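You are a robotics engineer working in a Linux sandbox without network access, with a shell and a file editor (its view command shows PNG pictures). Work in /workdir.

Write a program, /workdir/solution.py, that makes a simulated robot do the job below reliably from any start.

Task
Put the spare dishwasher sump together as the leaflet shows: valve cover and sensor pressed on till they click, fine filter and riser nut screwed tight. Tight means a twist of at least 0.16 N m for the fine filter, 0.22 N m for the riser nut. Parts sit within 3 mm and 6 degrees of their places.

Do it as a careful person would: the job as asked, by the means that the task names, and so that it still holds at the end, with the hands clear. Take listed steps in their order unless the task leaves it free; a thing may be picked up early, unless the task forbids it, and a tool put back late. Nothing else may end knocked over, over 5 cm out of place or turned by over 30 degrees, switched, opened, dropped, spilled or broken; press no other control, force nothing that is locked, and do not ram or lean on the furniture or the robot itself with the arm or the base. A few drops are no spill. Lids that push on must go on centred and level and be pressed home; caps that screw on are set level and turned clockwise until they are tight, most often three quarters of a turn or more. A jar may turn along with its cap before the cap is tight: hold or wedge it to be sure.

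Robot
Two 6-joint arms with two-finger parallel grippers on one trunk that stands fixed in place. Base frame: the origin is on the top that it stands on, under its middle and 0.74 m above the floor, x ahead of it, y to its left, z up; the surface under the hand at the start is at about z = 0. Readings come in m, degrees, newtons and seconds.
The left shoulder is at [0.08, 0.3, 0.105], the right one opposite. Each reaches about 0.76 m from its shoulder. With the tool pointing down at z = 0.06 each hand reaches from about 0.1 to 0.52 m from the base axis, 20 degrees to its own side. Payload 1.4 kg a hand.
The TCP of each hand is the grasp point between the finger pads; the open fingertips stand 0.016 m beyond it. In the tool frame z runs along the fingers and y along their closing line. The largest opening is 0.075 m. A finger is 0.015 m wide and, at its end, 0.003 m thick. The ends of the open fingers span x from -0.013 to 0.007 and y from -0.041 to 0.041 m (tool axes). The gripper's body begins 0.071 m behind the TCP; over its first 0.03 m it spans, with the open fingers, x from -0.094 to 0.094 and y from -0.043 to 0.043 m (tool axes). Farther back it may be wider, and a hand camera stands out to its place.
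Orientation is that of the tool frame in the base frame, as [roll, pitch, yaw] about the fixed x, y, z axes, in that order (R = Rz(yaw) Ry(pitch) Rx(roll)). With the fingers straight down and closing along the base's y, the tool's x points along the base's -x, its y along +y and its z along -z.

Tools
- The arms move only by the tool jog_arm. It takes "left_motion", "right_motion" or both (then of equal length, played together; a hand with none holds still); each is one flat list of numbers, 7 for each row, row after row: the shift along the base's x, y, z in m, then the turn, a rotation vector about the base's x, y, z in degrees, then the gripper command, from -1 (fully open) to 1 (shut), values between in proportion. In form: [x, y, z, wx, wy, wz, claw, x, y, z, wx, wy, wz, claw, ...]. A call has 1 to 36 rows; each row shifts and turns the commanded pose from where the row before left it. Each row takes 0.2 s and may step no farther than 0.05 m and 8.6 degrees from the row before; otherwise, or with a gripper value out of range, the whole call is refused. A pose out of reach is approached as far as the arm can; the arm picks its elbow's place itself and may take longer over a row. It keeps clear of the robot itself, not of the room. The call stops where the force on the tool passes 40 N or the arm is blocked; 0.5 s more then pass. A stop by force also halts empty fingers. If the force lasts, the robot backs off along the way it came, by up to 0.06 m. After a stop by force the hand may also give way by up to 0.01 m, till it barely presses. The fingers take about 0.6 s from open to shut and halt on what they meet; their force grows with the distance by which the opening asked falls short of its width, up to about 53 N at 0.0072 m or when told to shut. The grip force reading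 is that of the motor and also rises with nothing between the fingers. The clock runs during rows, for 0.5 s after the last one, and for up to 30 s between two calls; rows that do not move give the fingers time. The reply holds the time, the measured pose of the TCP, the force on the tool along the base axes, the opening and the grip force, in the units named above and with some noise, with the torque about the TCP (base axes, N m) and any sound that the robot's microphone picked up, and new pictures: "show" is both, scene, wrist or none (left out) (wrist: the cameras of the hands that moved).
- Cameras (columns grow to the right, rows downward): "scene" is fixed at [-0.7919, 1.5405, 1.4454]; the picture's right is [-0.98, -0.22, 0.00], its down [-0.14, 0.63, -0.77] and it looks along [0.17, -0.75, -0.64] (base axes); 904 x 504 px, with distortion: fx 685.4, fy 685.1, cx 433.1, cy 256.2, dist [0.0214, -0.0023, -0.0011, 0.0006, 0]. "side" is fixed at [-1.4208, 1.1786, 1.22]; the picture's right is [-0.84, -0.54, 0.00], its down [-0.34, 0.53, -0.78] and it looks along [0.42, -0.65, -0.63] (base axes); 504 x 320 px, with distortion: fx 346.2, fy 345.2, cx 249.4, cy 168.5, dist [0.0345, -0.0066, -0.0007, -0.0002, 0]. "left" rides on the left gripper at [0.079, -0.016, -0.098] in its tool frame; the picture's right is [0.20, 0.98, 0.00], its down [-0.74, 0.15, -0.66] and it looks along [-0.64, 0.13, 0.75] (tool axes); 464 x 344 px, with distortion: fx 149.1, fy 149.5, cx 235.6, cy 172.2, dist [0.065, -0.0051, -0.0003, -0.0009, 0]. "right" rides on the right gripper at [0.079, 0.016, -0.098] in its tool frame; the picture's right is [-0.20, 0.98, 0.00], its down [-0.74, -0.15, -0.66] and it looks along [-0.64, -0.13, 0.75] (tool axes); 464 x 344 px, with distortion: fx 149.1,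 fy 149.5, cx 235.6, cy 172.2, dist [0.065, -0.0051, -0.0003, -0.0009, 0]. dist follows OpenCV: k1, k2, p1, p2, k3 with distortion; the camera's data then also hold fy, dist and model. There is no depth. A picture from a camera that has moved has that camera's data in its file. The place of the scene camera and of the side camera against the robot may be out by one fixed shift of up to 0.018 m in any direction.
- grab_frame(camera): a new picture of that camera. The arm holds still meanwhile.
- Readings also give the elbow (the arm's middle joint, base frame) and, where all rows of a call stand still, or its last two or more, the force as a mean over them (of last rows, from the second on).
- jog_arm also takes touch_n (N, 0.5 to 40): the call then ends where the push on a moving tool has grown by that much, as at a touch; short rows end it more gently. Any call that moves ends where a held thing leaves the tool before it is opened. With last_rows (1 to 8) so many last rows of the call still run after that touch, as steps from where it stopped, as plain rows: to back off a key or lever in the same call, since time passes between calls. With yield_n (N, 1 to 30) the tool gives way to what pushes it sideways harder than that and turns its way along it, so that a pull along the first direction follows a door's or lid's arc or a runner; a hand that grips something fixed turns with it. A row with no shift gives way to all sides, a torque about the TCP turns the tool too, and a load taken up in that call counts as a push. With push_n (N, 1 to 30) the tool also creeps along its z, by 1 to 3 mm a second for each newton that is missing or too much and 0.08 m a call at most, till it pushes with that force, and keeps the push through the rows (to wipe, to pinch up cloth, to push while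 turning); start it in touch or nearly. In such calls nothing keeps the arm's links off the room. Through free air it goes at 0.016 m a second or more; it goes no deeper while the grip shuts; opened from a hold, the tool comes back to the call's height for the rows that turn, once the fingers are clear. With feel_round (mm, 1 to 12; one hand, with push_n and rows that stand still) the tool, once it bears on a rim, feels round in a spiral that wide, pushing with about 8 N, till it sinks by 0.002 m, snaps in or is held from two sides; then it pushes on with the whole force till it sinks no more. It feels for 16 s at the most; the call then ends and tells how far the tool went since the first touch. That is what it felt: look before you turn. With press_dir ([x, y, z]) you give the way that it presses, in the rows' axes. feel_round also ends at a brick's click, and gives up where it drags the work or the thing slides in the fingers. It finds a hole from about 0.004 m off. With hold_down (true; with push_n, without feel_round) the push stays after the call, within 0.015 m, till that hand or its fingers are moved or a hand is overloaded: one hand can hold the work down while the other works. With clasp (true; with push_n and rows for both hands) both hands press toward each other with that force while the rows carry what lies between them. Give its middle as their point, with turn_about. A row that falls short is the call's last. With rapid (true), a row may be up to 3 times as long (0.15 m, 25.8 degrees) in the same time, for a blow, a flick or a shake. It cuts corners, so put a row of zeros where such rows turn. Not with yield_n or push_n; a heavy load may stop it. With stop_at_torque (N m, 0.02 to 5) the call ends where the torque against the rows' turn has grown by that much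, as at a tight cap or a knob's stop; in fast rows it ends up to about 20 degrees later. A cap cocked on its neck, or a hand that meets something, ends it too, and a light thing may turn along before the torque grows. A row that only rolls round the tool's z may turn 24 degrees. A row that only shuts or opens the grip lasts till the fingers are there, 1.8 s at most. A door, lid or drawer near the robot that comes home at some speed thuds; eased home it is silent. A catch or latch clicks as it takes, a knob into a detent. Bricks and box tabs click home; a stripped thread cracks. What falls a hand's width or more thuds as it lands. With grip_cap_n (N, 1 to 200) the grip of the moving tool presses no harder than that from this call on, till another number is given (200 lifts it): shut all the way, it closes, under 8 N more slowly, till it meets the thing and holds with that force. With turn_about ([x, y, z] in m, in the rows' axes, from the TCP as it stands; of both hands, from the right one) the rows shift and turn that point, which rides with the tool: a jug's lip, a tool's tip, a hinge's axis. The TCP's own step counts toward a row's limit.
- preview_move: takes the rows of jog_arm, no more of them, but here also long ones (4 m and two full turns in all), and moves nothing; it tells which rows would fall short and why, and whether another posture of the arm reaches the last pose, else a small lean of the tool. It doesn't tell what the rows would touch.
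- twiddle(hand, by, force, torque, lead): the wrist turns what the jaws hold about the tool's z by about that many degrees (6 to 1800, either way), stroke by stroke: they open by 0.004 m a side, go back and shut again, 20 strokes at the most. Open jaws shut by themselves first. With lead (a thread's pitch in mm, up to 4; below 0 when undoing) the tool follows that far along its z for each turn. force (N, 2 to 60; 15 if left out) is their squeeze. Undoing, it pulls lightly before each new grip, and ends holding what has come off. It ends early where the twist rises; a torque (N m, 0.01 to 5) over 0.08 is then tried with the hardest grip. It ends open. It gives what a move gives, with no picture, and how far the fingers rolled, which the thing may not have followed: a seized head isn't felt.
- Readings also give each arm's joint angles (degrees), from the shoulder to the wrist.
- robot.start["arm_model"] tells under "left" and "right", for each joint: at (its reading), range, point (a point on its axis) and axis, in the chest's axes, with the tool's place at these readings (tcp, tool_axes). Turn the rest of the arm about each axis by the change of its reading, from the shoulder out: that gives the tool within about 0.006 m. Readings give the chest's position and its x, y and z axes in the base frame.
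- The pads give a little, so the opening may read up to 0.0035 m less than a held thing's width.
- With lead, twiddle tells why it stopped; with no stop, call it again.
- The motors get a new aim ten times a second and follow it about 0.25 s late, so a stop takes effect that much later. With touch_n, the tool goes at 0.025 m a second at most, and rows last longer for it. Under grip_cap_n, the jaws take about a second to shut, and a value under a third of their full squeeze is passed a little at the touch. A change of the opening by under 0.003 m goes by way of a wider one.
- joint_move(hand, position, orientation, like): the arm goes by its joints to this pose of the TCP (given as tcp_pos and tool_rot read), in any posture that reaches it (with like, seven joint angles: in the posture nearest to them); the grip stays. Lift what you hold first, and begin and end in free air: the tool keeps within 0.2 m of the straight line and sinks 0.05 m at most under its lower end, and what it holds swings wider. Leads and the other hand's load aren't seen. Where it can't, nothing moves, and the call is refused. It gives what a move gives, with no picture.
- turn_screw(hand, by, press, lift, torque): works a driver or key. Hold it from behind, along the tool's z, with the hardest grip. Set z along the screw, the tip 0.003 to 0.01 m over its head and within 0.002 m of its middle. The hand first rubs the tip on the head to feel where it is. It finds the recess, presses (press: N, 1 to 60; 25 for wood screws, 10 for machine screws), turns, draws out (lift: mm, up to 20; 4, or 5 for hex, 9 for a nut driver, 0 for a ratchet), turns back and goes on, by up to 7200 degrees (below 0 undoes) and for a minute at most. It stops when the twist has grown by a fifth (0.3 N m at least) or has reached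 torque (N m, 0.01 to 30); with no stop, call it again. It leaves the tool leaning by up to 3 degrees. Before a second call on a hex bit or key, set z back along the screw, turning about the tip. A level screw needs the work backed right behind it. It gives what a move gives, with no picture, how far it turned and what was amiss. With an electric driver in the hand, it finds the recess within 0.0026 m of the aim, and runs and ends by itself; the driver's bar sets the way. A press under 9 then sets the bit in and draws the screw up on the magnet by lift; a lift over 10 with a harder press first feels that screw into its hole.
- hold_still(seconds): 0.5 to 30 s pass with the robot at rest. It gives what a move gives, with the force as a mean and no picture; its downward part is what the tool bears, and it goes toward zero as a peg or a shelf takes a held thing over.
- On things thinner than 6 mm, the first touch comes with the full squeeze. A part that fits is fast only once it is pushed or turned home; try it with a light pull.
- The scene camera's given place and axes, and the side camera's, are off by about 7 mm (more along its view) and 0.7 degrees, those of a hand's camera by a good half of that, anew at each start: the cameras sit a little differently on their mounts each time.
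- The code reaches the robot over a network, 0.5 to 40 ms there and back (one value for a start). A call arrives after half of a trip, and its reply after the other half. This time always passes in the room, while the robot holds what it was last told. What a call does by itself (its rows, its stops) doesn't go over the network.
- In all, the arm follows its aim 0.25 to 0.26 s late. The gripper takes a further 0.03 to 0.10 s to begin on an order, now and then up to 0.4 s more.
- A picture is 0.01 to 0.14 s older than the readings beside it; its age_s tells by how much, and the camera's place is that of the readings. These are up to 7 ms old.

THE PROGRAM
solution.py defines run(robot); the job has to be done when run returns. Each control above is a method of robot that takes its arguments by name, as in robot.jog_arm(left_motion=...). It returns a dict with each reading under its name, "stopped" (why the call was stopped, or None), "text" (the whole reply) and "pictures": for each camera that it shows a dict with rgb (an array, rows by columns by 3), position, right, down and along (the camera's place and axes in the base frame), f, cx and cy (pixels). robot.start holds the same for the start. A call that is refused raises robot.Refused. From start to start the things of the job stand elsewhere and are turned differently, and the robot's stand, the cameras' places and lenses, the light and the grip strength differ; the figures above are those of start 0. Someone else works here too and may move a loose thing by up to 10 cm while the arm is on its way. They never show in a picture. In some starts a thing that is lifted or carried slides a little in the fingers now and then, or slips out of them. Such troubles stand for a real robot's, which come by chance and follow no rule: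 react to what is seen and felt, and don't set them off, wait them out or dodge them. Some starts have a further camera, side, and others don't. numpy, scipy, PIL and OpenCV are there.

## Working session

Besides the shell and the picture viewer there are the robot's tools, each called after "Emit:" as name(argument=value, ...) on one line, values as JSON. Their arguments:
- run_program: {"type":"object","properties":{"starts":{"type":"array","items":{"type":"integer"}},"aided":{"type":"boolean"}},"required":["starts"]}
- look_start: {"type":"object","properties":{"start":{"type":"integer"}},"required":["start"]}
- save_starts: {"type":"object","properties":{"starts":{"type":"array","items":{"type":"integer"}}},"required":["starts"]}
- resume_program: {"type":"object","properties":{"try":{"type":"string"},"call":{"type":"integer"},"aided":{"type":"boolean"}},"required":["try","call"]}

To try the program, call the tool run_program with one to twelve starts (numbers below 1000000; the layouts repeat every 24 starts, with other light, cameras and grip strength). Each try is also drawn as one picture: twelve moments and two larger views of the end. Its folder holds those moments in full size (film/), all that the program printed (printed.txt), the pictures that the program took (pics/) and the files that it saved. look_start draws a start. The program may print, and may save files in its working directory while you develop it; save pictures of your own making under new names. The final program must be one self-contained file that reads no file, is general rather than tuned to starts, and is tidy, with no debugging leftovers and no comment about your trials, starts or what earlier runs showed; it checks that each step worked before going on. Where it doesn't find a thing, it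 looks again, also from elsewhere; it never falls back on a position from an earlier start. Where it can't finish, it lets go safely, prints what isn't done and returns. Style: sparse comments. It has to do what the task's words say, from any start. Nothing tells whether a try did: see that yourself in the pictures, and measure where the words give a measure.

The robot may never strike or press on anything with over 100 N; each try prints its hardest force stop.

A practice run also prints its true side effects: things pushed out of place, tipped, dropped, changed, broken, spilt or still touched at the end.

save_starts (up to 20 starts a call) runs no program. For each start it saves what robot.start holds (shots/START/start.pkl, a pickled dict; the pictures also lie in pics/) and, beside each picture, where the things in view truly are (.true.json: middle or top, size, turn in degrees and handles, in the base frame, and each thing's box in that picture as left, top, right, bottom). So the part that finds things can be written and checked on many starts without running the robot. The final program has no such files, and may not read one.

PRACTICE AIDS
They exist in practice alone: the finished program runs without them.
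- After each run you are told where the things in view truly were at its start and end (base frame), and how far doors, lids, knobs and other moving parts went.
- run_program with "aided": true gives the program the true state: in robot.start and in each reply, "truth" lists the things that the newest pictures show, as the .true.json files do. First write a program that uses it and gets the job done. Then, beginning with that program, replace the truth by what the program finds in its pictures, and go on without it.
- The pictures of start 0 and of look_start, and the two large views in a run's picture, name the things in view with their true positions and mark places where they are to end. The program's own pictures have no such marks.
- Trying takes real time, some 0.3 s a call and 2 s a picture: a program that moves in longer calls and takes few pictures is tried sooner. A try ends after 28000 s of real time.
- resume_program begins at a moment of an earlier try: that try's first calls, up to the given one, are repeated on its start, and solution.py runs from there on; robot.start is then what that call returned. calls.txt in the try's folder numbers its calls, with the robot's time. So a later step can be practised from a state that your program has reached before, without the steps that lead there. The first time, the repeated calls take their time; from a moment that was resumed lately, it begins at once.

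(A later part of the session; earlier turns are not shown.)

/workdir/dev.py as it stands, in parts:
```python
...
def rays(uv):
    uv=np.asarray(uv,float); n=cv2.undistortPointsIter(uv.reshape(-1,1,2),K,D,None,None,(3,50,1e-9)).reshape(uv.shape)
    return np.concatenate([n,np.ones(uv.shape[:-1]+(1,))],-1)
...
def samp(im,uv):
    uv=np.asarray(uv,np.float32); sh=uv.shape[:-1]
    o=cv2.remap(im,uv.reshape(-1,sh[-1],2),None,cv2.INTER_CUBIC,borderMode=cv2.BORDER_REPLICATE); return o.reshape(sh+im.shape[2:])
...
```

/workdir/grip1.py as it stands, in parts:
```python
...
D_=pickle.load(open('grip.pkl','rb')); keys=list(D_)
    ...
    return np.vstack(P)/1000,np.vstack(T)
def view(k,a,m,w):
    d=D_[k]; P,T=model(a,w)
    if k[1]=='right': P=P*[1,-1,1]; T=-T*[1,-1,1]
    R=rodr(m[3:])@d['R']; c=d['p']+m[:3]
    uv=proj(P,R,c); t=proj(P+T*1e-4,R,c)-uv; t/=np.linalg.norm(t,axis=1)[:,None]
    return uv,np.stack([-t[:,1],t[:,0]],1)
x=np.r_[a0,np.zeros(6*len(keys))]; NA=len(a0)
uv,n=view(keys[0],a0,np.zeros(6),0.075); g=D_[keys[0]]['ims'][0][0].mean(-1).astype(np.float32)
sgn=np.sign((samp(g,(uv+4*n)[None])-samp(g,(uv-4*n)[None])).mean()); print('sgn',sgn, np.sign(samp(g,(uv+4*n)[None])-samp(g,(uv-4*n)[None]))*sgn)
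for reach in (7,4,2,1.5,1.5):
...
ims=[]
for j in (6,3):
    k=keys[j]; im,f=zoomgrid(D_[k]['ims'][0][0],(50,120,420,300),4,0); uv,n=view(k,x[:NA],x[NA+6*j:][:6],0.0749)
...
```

View /workdir/v/a.png

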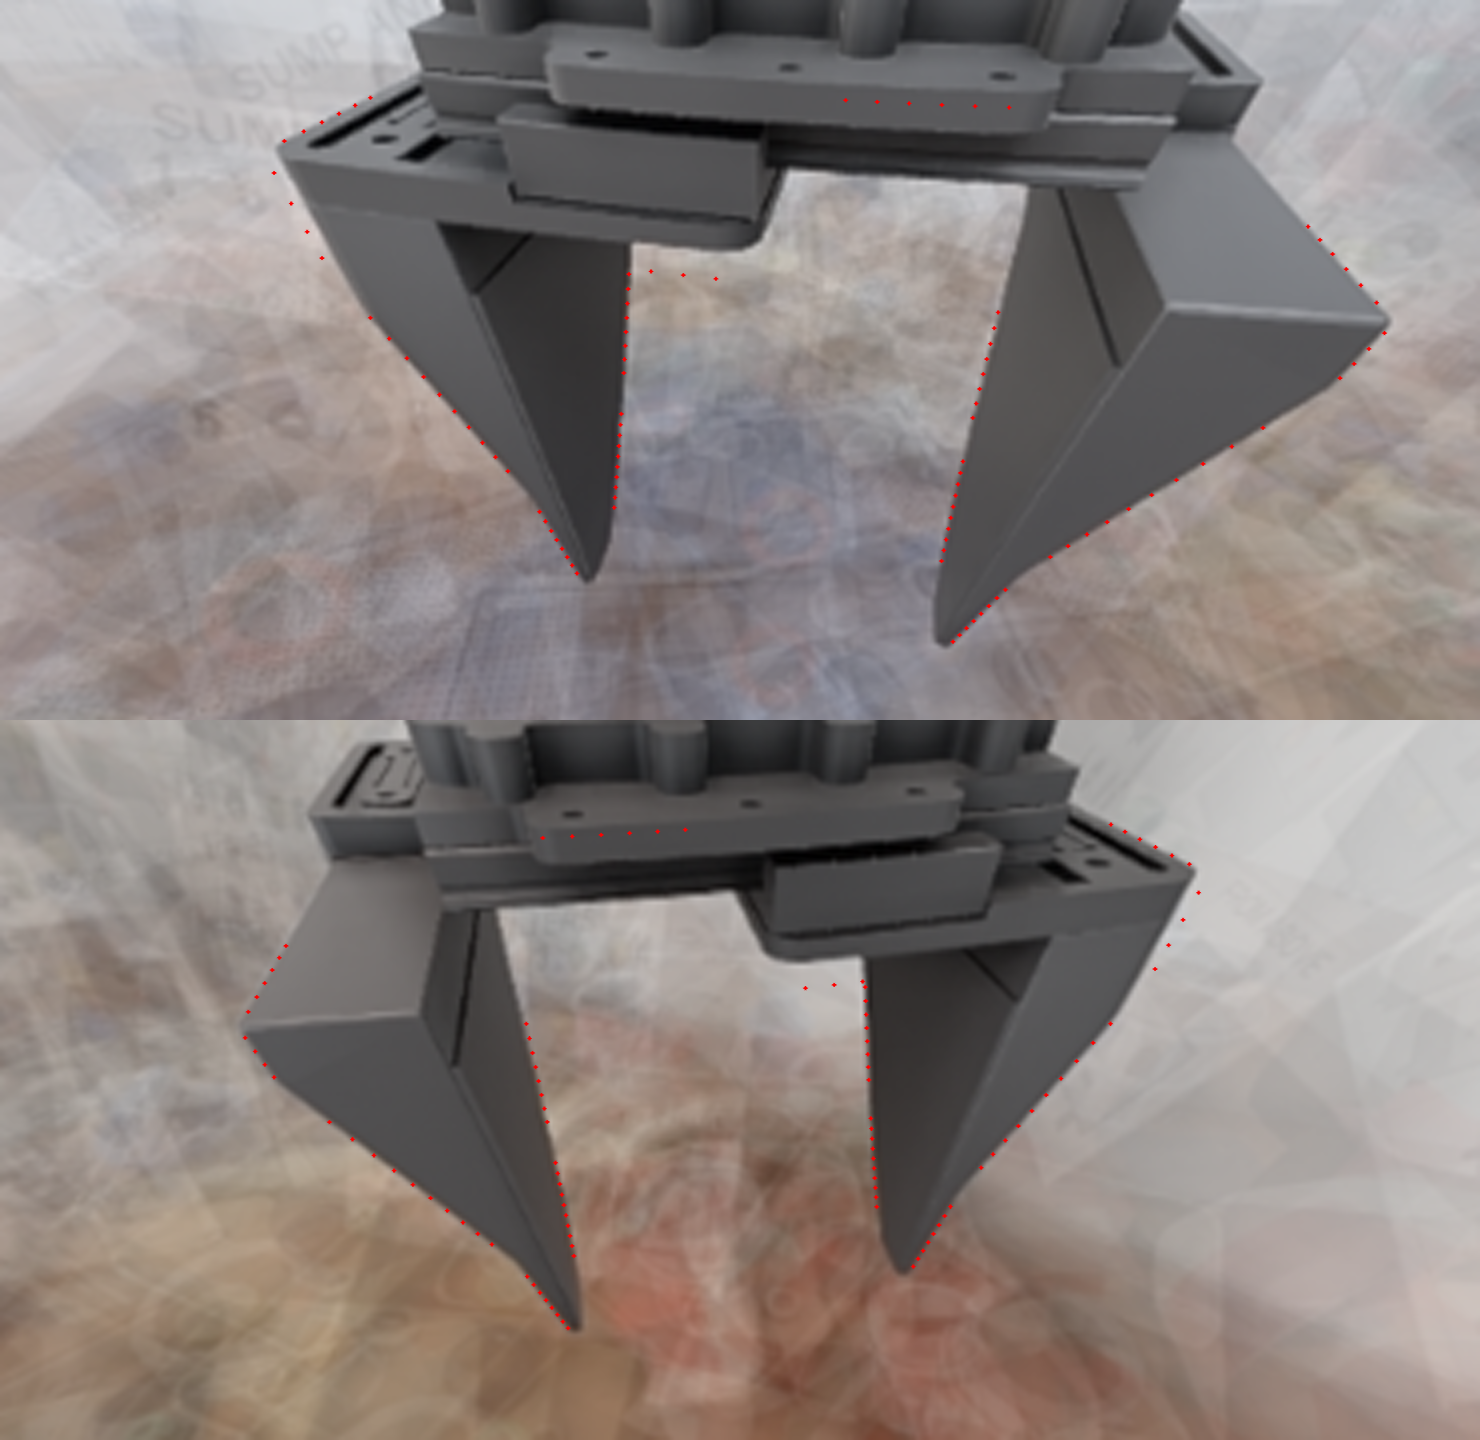

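```bash
cd /workdir; python3 - <<'E'
import re
s=open('grip1.py').read()
a=s.index('p0=dict'); b=s.index('def view')
s=s[:a]+'''
d=D_[3,'left']; uvz=lambda q: np.array([379.5-(q[0]+.5)/4,329.5-(q[1]+.5)/4])
def at(q,ax,val):
    w=d['R']@rays(uvz(q)); return 1000*(d['p']+w*(val-d['p'][ax])/w[ax])
r1=at((750,296),2,-0.068); r2=at((520,365),2,-0.062); print(r1,r2)
p0=dict(xfA=5,xfB=5.5,t1A=23.7,t1B=25.1,z1A=-50,z1B=-55,t2A=7.5,t2B=7.5,z2A=-13.5,z2B=-13.5,t3A=2.4,t3B=2.4,x4A=-10,x5A=-29,x6A=-45,x4B=-10,x5B=-29,x6B=-45,t0A=24.5,t0B=25.2,zA=-70.4,zB=-63.4,zr=r1[2],xr=r1[0],zc=r2[2],xc=r2[0],zA2=-70.4,zB2=-63.4,yc=0.5)
names=list(p0); a0=np.array([p0[k] for k in names],float)
def segs(a,w):
    p=dict(zip(names,a)); h=w*500; S=[]
    for sg,f in ((1,'A'),(-1,'B')):
        xf=p['xf'+f]
        O0=(xf,sg*(h+p['t0'+f]),p['z'+f]); O1=(xf,sg*(h+p['t1'+f]),p['z1'+f]); O2=(xf,sg*(h+p['t2'+f]),p['z2'+f]); O3=(xf,sg*(h+p['t3'+f]),15)
        hh=h+p['yc']; I0=(p['x4'+f],sg*hh,11); I1=(p['x5'+f],sg*hh,-13); I2=(p['x6'+f],sg*hh,-38)
        for A,B,n in ((O0,O1,5),(O1,O2,10),(O2,O3,8),(I0,I1,10),(I1,I2,8)): S.append((A,B,n,-sg) )
        if w>0.07: S.append(((-20,O0[1],p['z'+f+'2']),O0,6,-sg))
    if w>0.07:
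        S.append(((p['xr'],0,p['zr']),(p['xr'],-32,p['zr']),8,1))
        S.append(((p['xc'],h-19,p['zc']),(p['xc'],h-32,p['zc']),4,1))
    return S
def model(a,w):
    P=[];T=[]
    for A,B,n,sg in segs(a,w):
        A=np.array(A,float);B=np.array(B,float); t=np.linspace(0.15,0.85,n)[:,None]; P.append(A+(B-A)*t); T.append(np.tile(sg*(B-A)/np.linalg.norm(B-A),(n,1)))
    return np.vstack(P)/1000,np.vstack(T)
'''+s[b:]
s=s.replace("np.sign(samp(g,(uv+4*n)[None])-samp(g,(uv-4*n)[None]))*sgn)","(np.sign(samp(g,(uv+4*n)[None])-samp(g,(uv-4*n)[None]))*sgn).mean())")
s+='''
for A,B,n,sg in segs(x[:NA],0.0749): print(np.round(A if sg<0 else B,1).tolist(),np.round(B if sg<0 else A,1).tolist())
'''
s=s.replace("[:2])\nims","[:2])\nims").replace("for j in (6,3):","for j in (0,):")
open('grip1.py','w').write(s)
E
python3 grip1.py
```

```text
[-11.3176 -14.2126 -68.    ] [ -0.229   13.2842 -62.    ]
sgn -1.0 0.7735849
7 0.20961471868043813
4 0.14482219140459363
2 0.09928072274413802
1.5 0.09389110306499644
1.5 0.09388087720998811
{'xfA': 5.69, 'xfB': 5.53, 't1A': 23.13, 't1B': 25.21, 'z1A': -50.43, 'z1B': -55.69, 't2A': 7.38, 't2B': 7.61, 'z2A': -13.24, 'z2B': -13.63, 't3A': 2.25, 't3B': 2.45, 'x4A': -11.61, 'x5A': -29.17, 'x6A': -46.11, 'x4B': -16.4, 'x5B': -29.62, 'x6B': -41.21, 't0A': 23.31, 't0B': 25.22, 'zA': -71.18, 'zB': -63.4, 'zr': -71.54, 'xr': -0.36, 'zc': -64.48, 'xc': 5.94, 'zA2': -71.14, 'zB2': -63.41, 'yc': 0.94}
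(0, 'left') [ 0.07 -1.48 -0.06] [-0.    0.01 -0.4 ] total [ 6.8  3.3 -1.2] [ 0.29  0.15 -0.47]
(0, 'right') [-0.05  0.62 -0.28] [-0.13  0.    0.28] total [-1.6  0.6 -4.9] [-0.17 -0.59  0.3 ]
(1, 'left') [-0.83 -1.03  0.89] [ 0.   -0.01 -0.19] total [-6.5 -2.4  3.6] [-0.04 -0.16 -0.15]
(1, 'right') [ 0.49  0.91 -0.14] [-0.02  0.    0.49] total [ 4.4  3.4 -5.7] [0.04 0.01 0.47]
(2, 'left') [-0.08 -0.46  0.38] [ 0.01  0.01 -0.27] total [ 1.1  0.2 -0.2] [-0.14 -0.21 -0.29]
(2, 'right') [-0.04 -0.31  0.16] [-0.21  0.    0.24] total [  1.7   2.1 -11.4] [-0.17  0.12  0.21]
(3, 'left') [ 0.33 -0.05 -0.76] [-0.02 -0.    0.06] total [-4.1  6.8 -1.5] [ 0.03 -0.2  -0.04]
(3, 'right') [-0.44 -0.33 -0.01] [-0.12 -0.02 -0.07] total [ 3.6  2.3 -4.2] [-0.02 -0.06 -0.08]
(5, 'left') [-0.49 -0.08 -0.9 ] [-0.06 -0.01  0.12] total [ 1.1 -1.   1.6] [-0.15 -0.22  0.16]
(5, 'right') [ 0.42  0.72 -0.4 ] [-0.16  0.01  0.37] total [ 4.3  0.1 -4.1] [ 0.16 -0.47  0.37]
(7, 'left') [-0.94 -0.68  1.3 ] [ 0.01 -0.02 -0.26] total [-2.1  0.8 -0.9] [ 0.01 -0.35 -0.26]
(7, 'right') [ 0.29 -1.03  0.48] [-0.01 -0.02 -0.13] total [-0.9  1.   5.6] [ 0.08 -0.23 -0.18]
[5.7, 60.8, -71.2] [5.7, 60.6, -50.4]
[5.7, 60.6, -50.4] [5.7, 44.8, -13.2]
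[5.7, 44.8, -13.2] [5.7, 39.7, 15.0]
[-11.6, 38.4, 11.0] [-29.2, 38.4, -13.0]
[-29.2, 38.4, -13.0] [-46.1, 38.4, -38.0]
[-20.0, 60.8, -71.1] [5.7, 60.8, -71.2]
[5.5, -62.7, -55.7] [5.5, -62.7, -63.4]
[5.5, -45.1, -13.6] [5.5, -62.7, -55.7]
[5.5, -39.9, 15.0] [5.5, -45.1, -13.6]
[-29.6, -38.4, -13.0] [-16.4, -38.4, 11.0]
[-41.2, -38.4, -38.0] [-29.6, -38.4, -13.0]
[5.5, -62.7, -63.4] [-20.0, -62.7, -63.4]
[-0.4, -32.0, -71.5] [-0.4, 0.0, -71.5]
[5.9, 5.4, -64.5] [5.9, 18.4, -64.5]
```

View /workdir/v/a.png

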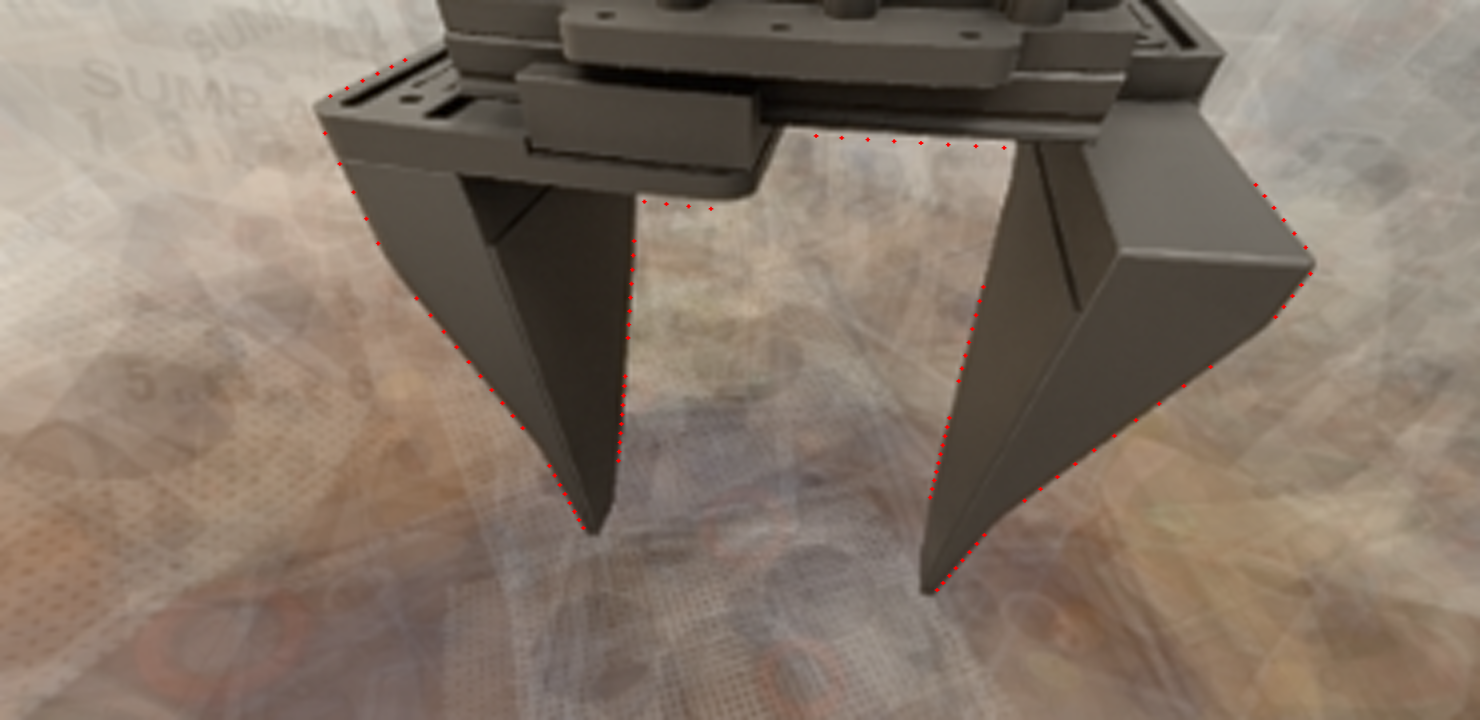

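```bash
cd /workdir && ls && cat src/00_base.py
```

```text
dev.py
explore_base.py
fitarm.py
fitarm2.py
grip.pkl
grip0.py
grip1.py
kin0.py
mont.py
pics
run_sfm.py
runs
sfm.py
shots
solution.py
src
start0
tab0.py
v
"""Assembles the spare dishwasher sump with two arms and their hand cameras."""
import cv2
import numpy as np
from numpy.linalg import inv, norm
from scipy.spatial.transform import Rotation

UP = np.array([0.0, 0.0, 1.0])
DOWN = np.diag([-1.0, 1.0, -1.0])
rad, deg = np.radians, np.degrees


class Trouble(Exception):
    pass


def rot(v):
    return cv2.Rodrigues(np.array(v, float))[0]


def rotvec(R):
    return Rotation.from_matrix(R[..., :3, :3]).as_rotvec()


def frame(p=(0, 0, 0), R=None):
    T = np.eye(4)
    T[:3, 3] = p
    if R is not None:
        T[:3, :3] = R
    return T


def twist(x):
    return frame(x[:3], rot(x[3:]))


def flat(p, yaw=0.0):
    return frame(p, rot(UP * yaw))


def nudged(T, x):
    """T shifted by x[:3] and turned about its own origin by x[3:], both in the outer axes."""
    return frame(T[:3, 3] + x[:3], rot(x[3:]) @ T[:3, :3])


def offset(A, B):
    return np.r_[B[:3, 3] - A[:3, 3], rotvec(B[:3, :3] @ A[:3, :3].T)]


def carry(T, P):
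    return np.asarray(P) @ T[:3, :3].T + T[:3, 3]


def hand_pose(p, yaw=0.0, pitch=0.0, roll=0.0):
    """Fingers down, the camera looking along yaw; pitch swings the fingers the way it looks."""
    return frame(p, rot(UP * yaw) @ rot([0, -pitch, 0]) @ rot([roll, 0, 0]) @ DOWN)


def heading(T):
    return np.arctan2(T[1, 0], T[0, 0])


def hand_yaw(T):
    return np.arctan2(-T[0, 1], T[1, 1])


def wrap(a, period=2 * np.pi):
    return (a + period / 2) % period - period / 2


def unit(v):
    return v / np.maximum(norm(v, axis=-1, keepdims=True), 1e-12)


def cross(a, b):
    return a[..., [1, 2, 0]] * b[..., [2, 0, 1]] - a[..., [2, 0, 1]] * b[..., [1, 2, 0]]


def blur(image, sigma):
    return cv2.GaussianBlur(image, (0, 0), sigma)


def sample(image, uv, how=cv2.INTER_LINEAR, border=cv2.BORDER_REPLICATE):
    uv = np.asarray(uv, np.float32)
    out = cv2.remap(image, uv.reshape(-1, uv.shape[-2], 2), None, how, borderMode=border)
    return out.reshape(uv.shape[:-1] + image.shape[2:])
```

```bash
cd /workdir && cat dev.py && cat explore_base.py && cat solution.py | tail -60
```

```text
import numpy as np, pickle, cv2, json, glob
from scipy.spatial.transform import Rotation as Rot
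np.set_printoptions(precision=4,suppress=True,linewidth=170)
def rodr(v):
    return cv2.Rodrigues(np.asarray(v,float).reshape(3))[0]
def rvec(R):
    return Rot.from_matrix(R).as_rotvec()
DOWN=np.diag([-1.,1,-1])
def tool(yaw=0,pitch=0,roll=0):
    return rodr([0,0,np.radians(yaw)])@rodr([0,-np.radians(pitch),0])@rodr([np.radians(roll),0,0])@DOWN
J=[0,1,3,4,5,6]
class Chain:
    def __init__(s,start,h):
        m=start['arm_model'][h]; ch=np.array(start['chest position'])
        s.ax=np.array(m['axis'],float)[J]; s.ax/=np.linalg.norm(s.ax,axis=1)[:,None]
        s.pt=np.array(m['point'],float)[J]+ch; s.at=np.radians(np.array(m['at'])[J])
        s.lim=np.radians(np.array(m['range'])[J]); s.p0=np.array(m['tcp'])+ch
        s.R0=Rot.from_matrix(np.array(m['tool_axes']).T).as_matrix()
    def fk(s,q):
        R=np.eye(3); p=np.zeros(3); P=np.zeros((6,3)); A=np.zeros((6,3))
        for i in range(6):
            P[i]=R@s.pt[i]+p; A[i]=R@s.ax[i]
            Ri=rodr(s.ax[i]*(q[i]-s.at[i]))
            p=p+R@(s.pt[i]-Ri@s.pt[i]); R=R@Ri
        return R@s.p0+p,R@s.R0,P,A
    def ik(s,p,R,q=None):
        if q is None:
            q=np.radians([0,20,80,70,90,0.]); a=np.arctan2(p[1]-s.pt[0,1],p[0]-s.pt[0,0]); q[0]=a*s.ax[0,2]
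            y=np.arctan2(-R[1,0],-R[0,0]); q[5]=((y-a+np.pi)%(2*np.pi)-np.pi)*np.sign(s.ax[5,2])
        q=np.array(q,float)
        for it in range(60):
            p1,R1,P,A=s.fk(q)
            e=np.r_[p-p1,0.2*cv2.Rodrigues(R@R1.T)[0].ravel()]
            if e@e<1e-10: return q,True
            Jm=np.r_[np.cross(A,p1-P).T,0.2*A.T]
            d=np.linalg.solve(Jm.T@Jm+1e-5*np.eye(6),Jm.T@e)
            q+=d*min(1,0.3/np.abs(d).max())
        return q,False
    def margin(s,q): return np.degrees(np.minimum(q-s.lim[:,0],s.lim[:,1]-q).min())
def load(run):
    L=pickle.load(open(f'runs/{run}/log.pkl','rb')); out=[]
    for i,r in enumerate(L):
        for h in ('left','right'):
            if h in r.get('pictures',{}):
                c=r['pictures'][h]
                out.append(dict(i=i,h=h,rgb=c['rgb'],c=np.array(c['position']),R=Rot.from_matrix(np.array([c['right'],c['down'],c['along']]).T).as_matrix(),
                  q=np.radians(np.array(r[h+'_joint angles'])[J]),w=r[h+'_grip_width'],p=np.array(r[h+'_tcp_pos']),T=Rot.from_euler('xyz',r[h+'_tool_rot'],degrees=True).as_matrix(),r=r))
    return L,out
K=np.array([[149.1,0,235.6],[0,149.5,172.2],[0,0,1]]); D=np.array([0.065,-0.0051,-0.0003,-0.0009,0])
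def projc(X):
    z=np.maximum(X[...,2],1e-4); x=X[...,0]/z; y=X[...,1]/z; r2=x*x+y*y
    rr=np.minimum(r2,7.0); k=1+D[0]*rr+D[1]*rr*rr
    xd=x*k+2*D[2]*x*y+D[3]*(r2+2*x*x); yd=y*k+D[2]*(r2+2*y*y)+2*D[3]*x*y
    return np.stack([K[0,0]*xd+K[0,2],K[1,1]*yd+K[1,2]],-1)
def proj(X,R,c): return projc((np.asarray(X)-c)@R)
def rays(uv):
    uv=np.asarray(uv,float); n=cv2.undistortPointsIter(uv.reshape(-1,1,2),K,D,None,None,(3,50,1e-9)).reshape(uv.shape)
    return np.concatenate([n,np.ones(uv.shape[:-1]+(1,))],-1)
def ortho(rgb,R,c,x0,x1,y0,y1,res,z=0,interp=cv2.INTER_LINEAR):
    xs=np.arange(x1,x0,-res); ys=np.arange(y1,y0,-res)
    G=np.stack(np.broadcast_arrays(xs[:,None],ys[None,:],z),-1)
    uv=proj(G,R,c).astype(np.float32)
    return cv2.remap(rgb,uv[...,0],uv[...,1],interp)
def zoomgrid(rgb,crop,sc,step=10,gamma=0.7,rot=True):
    x0,y0,x1,y1=crop
    im=(255*(rgb[y0:y1,x0:x1,::-1]/255.)**gamma).astype(np.uint8)
    im=cv2.resize(im,None,fx=sc,fy=sc,interpolation=cv2.INTER_CUBIC)
    if rot: im=np.ascontiguousarray(im[::-1,::-1])
    f=lambda u,v: np.array([((x1-u-0.5) if rot else (u-x0+0.5))*sc-0.5,((y1-v-0.5) if rot else (v-y0+0.5))*sc-0.5])
    if step:
      for u in range(-(-x0//step)*step,x1,step):
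        for v in range(-(-y0//step)*step,y1,step):
            cv2.circle(im,tuple(f(u,v).round().astype(int)),1,(0,0,255),-1)
        if u%(2*step)==0: cv2.putText(im,str(u),(int(f(u,0)[0])-12,12),0,0.4,(0,0,255),1)
      for v in range(-(-y0//step)*step,y1,step):
        if v%(2*step)==0: cv2.putText(im,str(v),(0,int(f(0,v)[1])+4),0,0.4,(0,0,255),1)
    return im,f
def samp(im,uv):
    uv=np.asarray(uv,np.float32); sh=uv.shape[:-1]
    o=cv2.remap(im,uv.reshape(-1,sh[-1],2),None,cv2.INTER_CUBIC,borderMode=cv2.BORDER_REPLICATE); return o.reshape(sh+im.shape[2:])
def edges(gray,uv,n,reach,pol=1,along=1.5):
    s=np.arange(-reach-1,reach+1.01,0.5); t=np.stack([-n[:,1],n[:,0]],1)
    pr=np.mean([samp(gray,uv[:,None]+s[None,:,None]*n[:,None]+a*t[:,None]) for a in (-along,0,along)],0)
    g=(pr[:,2:]-pr[:,:-2]); pol=np.broadcast_to(pol,len(g))[:,None]; g=np.where(pol==0,np.abs(g),g*pol); s=s[1:-1]
    k=np.clip(g.argmax(1),1,len(s)-2); i=np.arange(len(g)); a,b,c=g[i,k-1],g[i,k],g[i,k+1]
    ok=(b>=a)&(b>=c)&(b>0)
    return s[k]+0.25*(a-c)/np.minimum(a-2*b+c,-1e-6)*ok,b*ok
import numpy as np, pickle, cv2
from scipy.spatial.transform import Rotation as Rot
np.set_printoptions(precision=4,suppress=True,linewidth=170)
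DOWN=np.diag([-1.,1,-1])
def rodr(v): return cv2.Rodrigues(np.asarray(v,float).reshape(3))[0]
def tool(yaw=0,pitch=0,roll=0):
    return rodr([0,0,np.radians(yaw)])@rodr([0,-np.radians(pitch),0])@rodr([np.radians(roll),0,0])@DOWN
def pose(r,h): return np.array(r[h+'_tcp_pos']), Rot.from_euler('xyz', r[h+'_tool_rot'], degrees=True).as_matrix()
LOG=[]
class X:
    def __init__(s,robot): s.robot=robot; s.r=robot.start; LOG.append(s.r); s.g={'left':-1,'right':-1}
    def jog(s,h,rows,**k):
        r=s.robot.jog_arm(**{h+'_motion':[float(v) for v in np.ravel(rows)]},**k); s.r=r; LOG.append(r); return r
    def show(s,h,tag=''):
        r=s.r; print(tag,h,r[h+'_tcp_pos'],r[h+'_tool_rot'],r[h+'_contact_force'],r[h+'_grip_width'],r[h+'_grip_force'],r['stopped'],r['t'],[k+':'+str(r[k]) for k in r if 'reach' in k or 'sound' in k])
    def go(s,h,p,R,g=None,show='wrist',**k):
        if g is not None: s.g[h]=g
        p0,R0=pose(s.r,h); d=np.array(p)-p0; w=Rot.from_matrix(R@R0.T).as_rotvec(degrees=True)
        n=int(max(np.linalg.norm(d)/0.03,np.linalg.norm(w)/7,1))+1
        r=s.jog(h,[[*(d/n),*(w/n),s.g[h]]]*n+[[0]*6+[s.g[h]]],show=show,**k); s.show(h,'go %s'%np.round(p,3)); return r
    def save(s): pickle.dump(LOG,open('log.pkl','wb'))
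MIR=np.diag([1.,-1,1])
def both(x,p,R,g=-1,show='wrist'):
    D={}
    for h,pp,RR in (('left',np.array(p),R),('right',MIR@p,MIR@R@MIR)):
        p0,R0=pose(x.r,h); D[h]=(pp-p0,Rot.from_matrix(RR@R0.T).as_rotvec(degrees=True)); x.g[h]=g
    n=int(max(max(np.linalg.norm(d)/0.035,np.linalg.norm(w)/8,1) for d,w in D.values()))+1
    r=x.robot.jog_arm(**{h+'_motion':[float(v) for v in [*(d/n),*(w/n),g]*n+[0]*6+[g]] for h,(d,w) in D.items()},show=show); x.r=r; LOG.append(r)
    for k in r:
        if 'reach' in k: print(p,k,r[k])
    if r['stopped']: print(p,r['stopped'])
import numpy as np, pickle, cv2
from scipy.spatial.transform import Rotation as Rot
np.set_printoptions(precision=4,suppress=True,linewidth=170)
DOWN=np.diag([-1.,1,-1])
def rodr(v): return cv2.Rodrigues(np.asarray(v,float).reshape(3))[0]
def tool(yaw=0,pitch=0,roll=0):
    return rodr([0,0,np.radians(yaw)])@rodr([0,-np.radians(pitch),0])@rodr([np.radians(roll),0,0])@DOWN
def pose(r,h): return np.array(r[h+'_tcp_pos']), Rot.from_euler('xyz', r[h+'_tool_rot'], degrees=True).as_matrix()
LOG=[]
class X:
    def __init__(s,robot): s.robot=robot; s.r=robot.start; LOG.append(s.r); s.g={'left':-1,'right':-1}
    def jog(s,h,rows,**k):
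        r=s.robot.jog_arm(**{h+'_motion':[float(v) for v in np.ravel(rows)]},**k); s.r=r; LOG.append(r); return r
    def show(s,h,tag=''):
        r=s.r; print(tag,h,r[h+'_tcp_pos'],r[h+'_tool_rot'],r[h+'_contact_force'],r[h+'_grip_width'],r[h+'_grip_force'],r['stopped'],r['t'],[k+':'+str(r[k]) for k in r if 'reach' in k or 'sound' in k])
    def go(s,h,p,R,g=None,show='wrist',**k):
        if g is not None: s.g[h]=g
        p0,R0=pose(s.r,h); d=np.array(p)-p0; w=Rot.from_matrix(R@R0.T).as_rotvec(degrees=True)
        n=int(max(np.linalg.norm(d)/0.03,np.linalg.norm(w)/7,1))+1
        r=s.jog(h,[[*(d/n),*(w/n),s.g[h]]]*n+[[0]*6+[s.g[h]]],show=show,**k); s.show(h,'go %s'%np.round(p,3)); return r
    def save(s): pickle.dump(LOG,open('log.pkl','wb'))
MIR=np.diag([1.,-1,1])
def both(x,p,R,g=-1,show='wrist'):
    D={}
    for h,pp,RR in (('left',np.array(p),R),('right',MIR@p,MIR@R@MIR)):
        p0,R0=pose(x.r,h); D[h]=(pp-p0,Rot.from_matrix(RR@R0.T).as_rotvec(degrees=True)); x.g[h]=g
    n=int(max(max(np.linalg.norm(d)/0.035,np.linalg.norm(w)/8,1) for d,w in D.values()))+1
    r=x.robot.jog_arm(**{h+'_motion':[float(v) for v in [*(d/n),*(w/n),g]*n+[0]*6+[g]] for h,(d,w) in D.items()},show=show); x.r=r; LOG.append(r)
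    for k in r:
        if 'reach' in k: print(p,k,r[k])
    if r['stopped']: print(p,r['stopped'])
def run(robot):
    x=X(robot)
    for p,R in [((0.22,0.19,0.15),tool(-35)),((0.22,0.19,0.15),tool(-130)),((0.17,0.14,0.09),tool(-55)),((0.22,0.19,0.15),tool(60)),
                ((0.31,0.2,0.14),tool(75)),((0.32,0.2,0.14),tool(-20)),((0.31,0.2,0.14),tool(-110)),((0.25,0.15,0.2),tool(-35,20)),
                ((0.2,0.2,0.12),tool(-35,0,22)),((0.22,0.28,0.12),tool(-10,0,-22)),
                ((0.2,0.42,0.14),tool(-50)),((0.2,0.42,0.14),tool(40)),((0.2,0.42,0.14),tool(125)),((0.18,0.36,0.11),tool(30,-15))]:
        both(x,p,R)
    for g in (-1,0,0.8): both(x,(0.3,0.33,0.25),tool(10,50),g)
    if abs(robot.start['left_tcp_pos'][2]-0.1138)<0.0003:
        x.go('right',[0.3,-0.15,0.15],tool(0),-1,show='none')
        x.go('left',[0.3,0.2,0.2],tool(-40,70),-1,show='none')
        T=tool(-90,90)
        for a,g in ((60,-1),(90,-1),(90,0.9),(60,0.9),(30,0.9),(105,0.9),(105,-0.3)):
            x.go('left',[0.225,-0.02,0.165],T@rodr([0,0,np.radians(-a)]),g,show='none')
            x.go('right',[0.3,-0.05,0.15],tool(0),-1)
    x.save()
```

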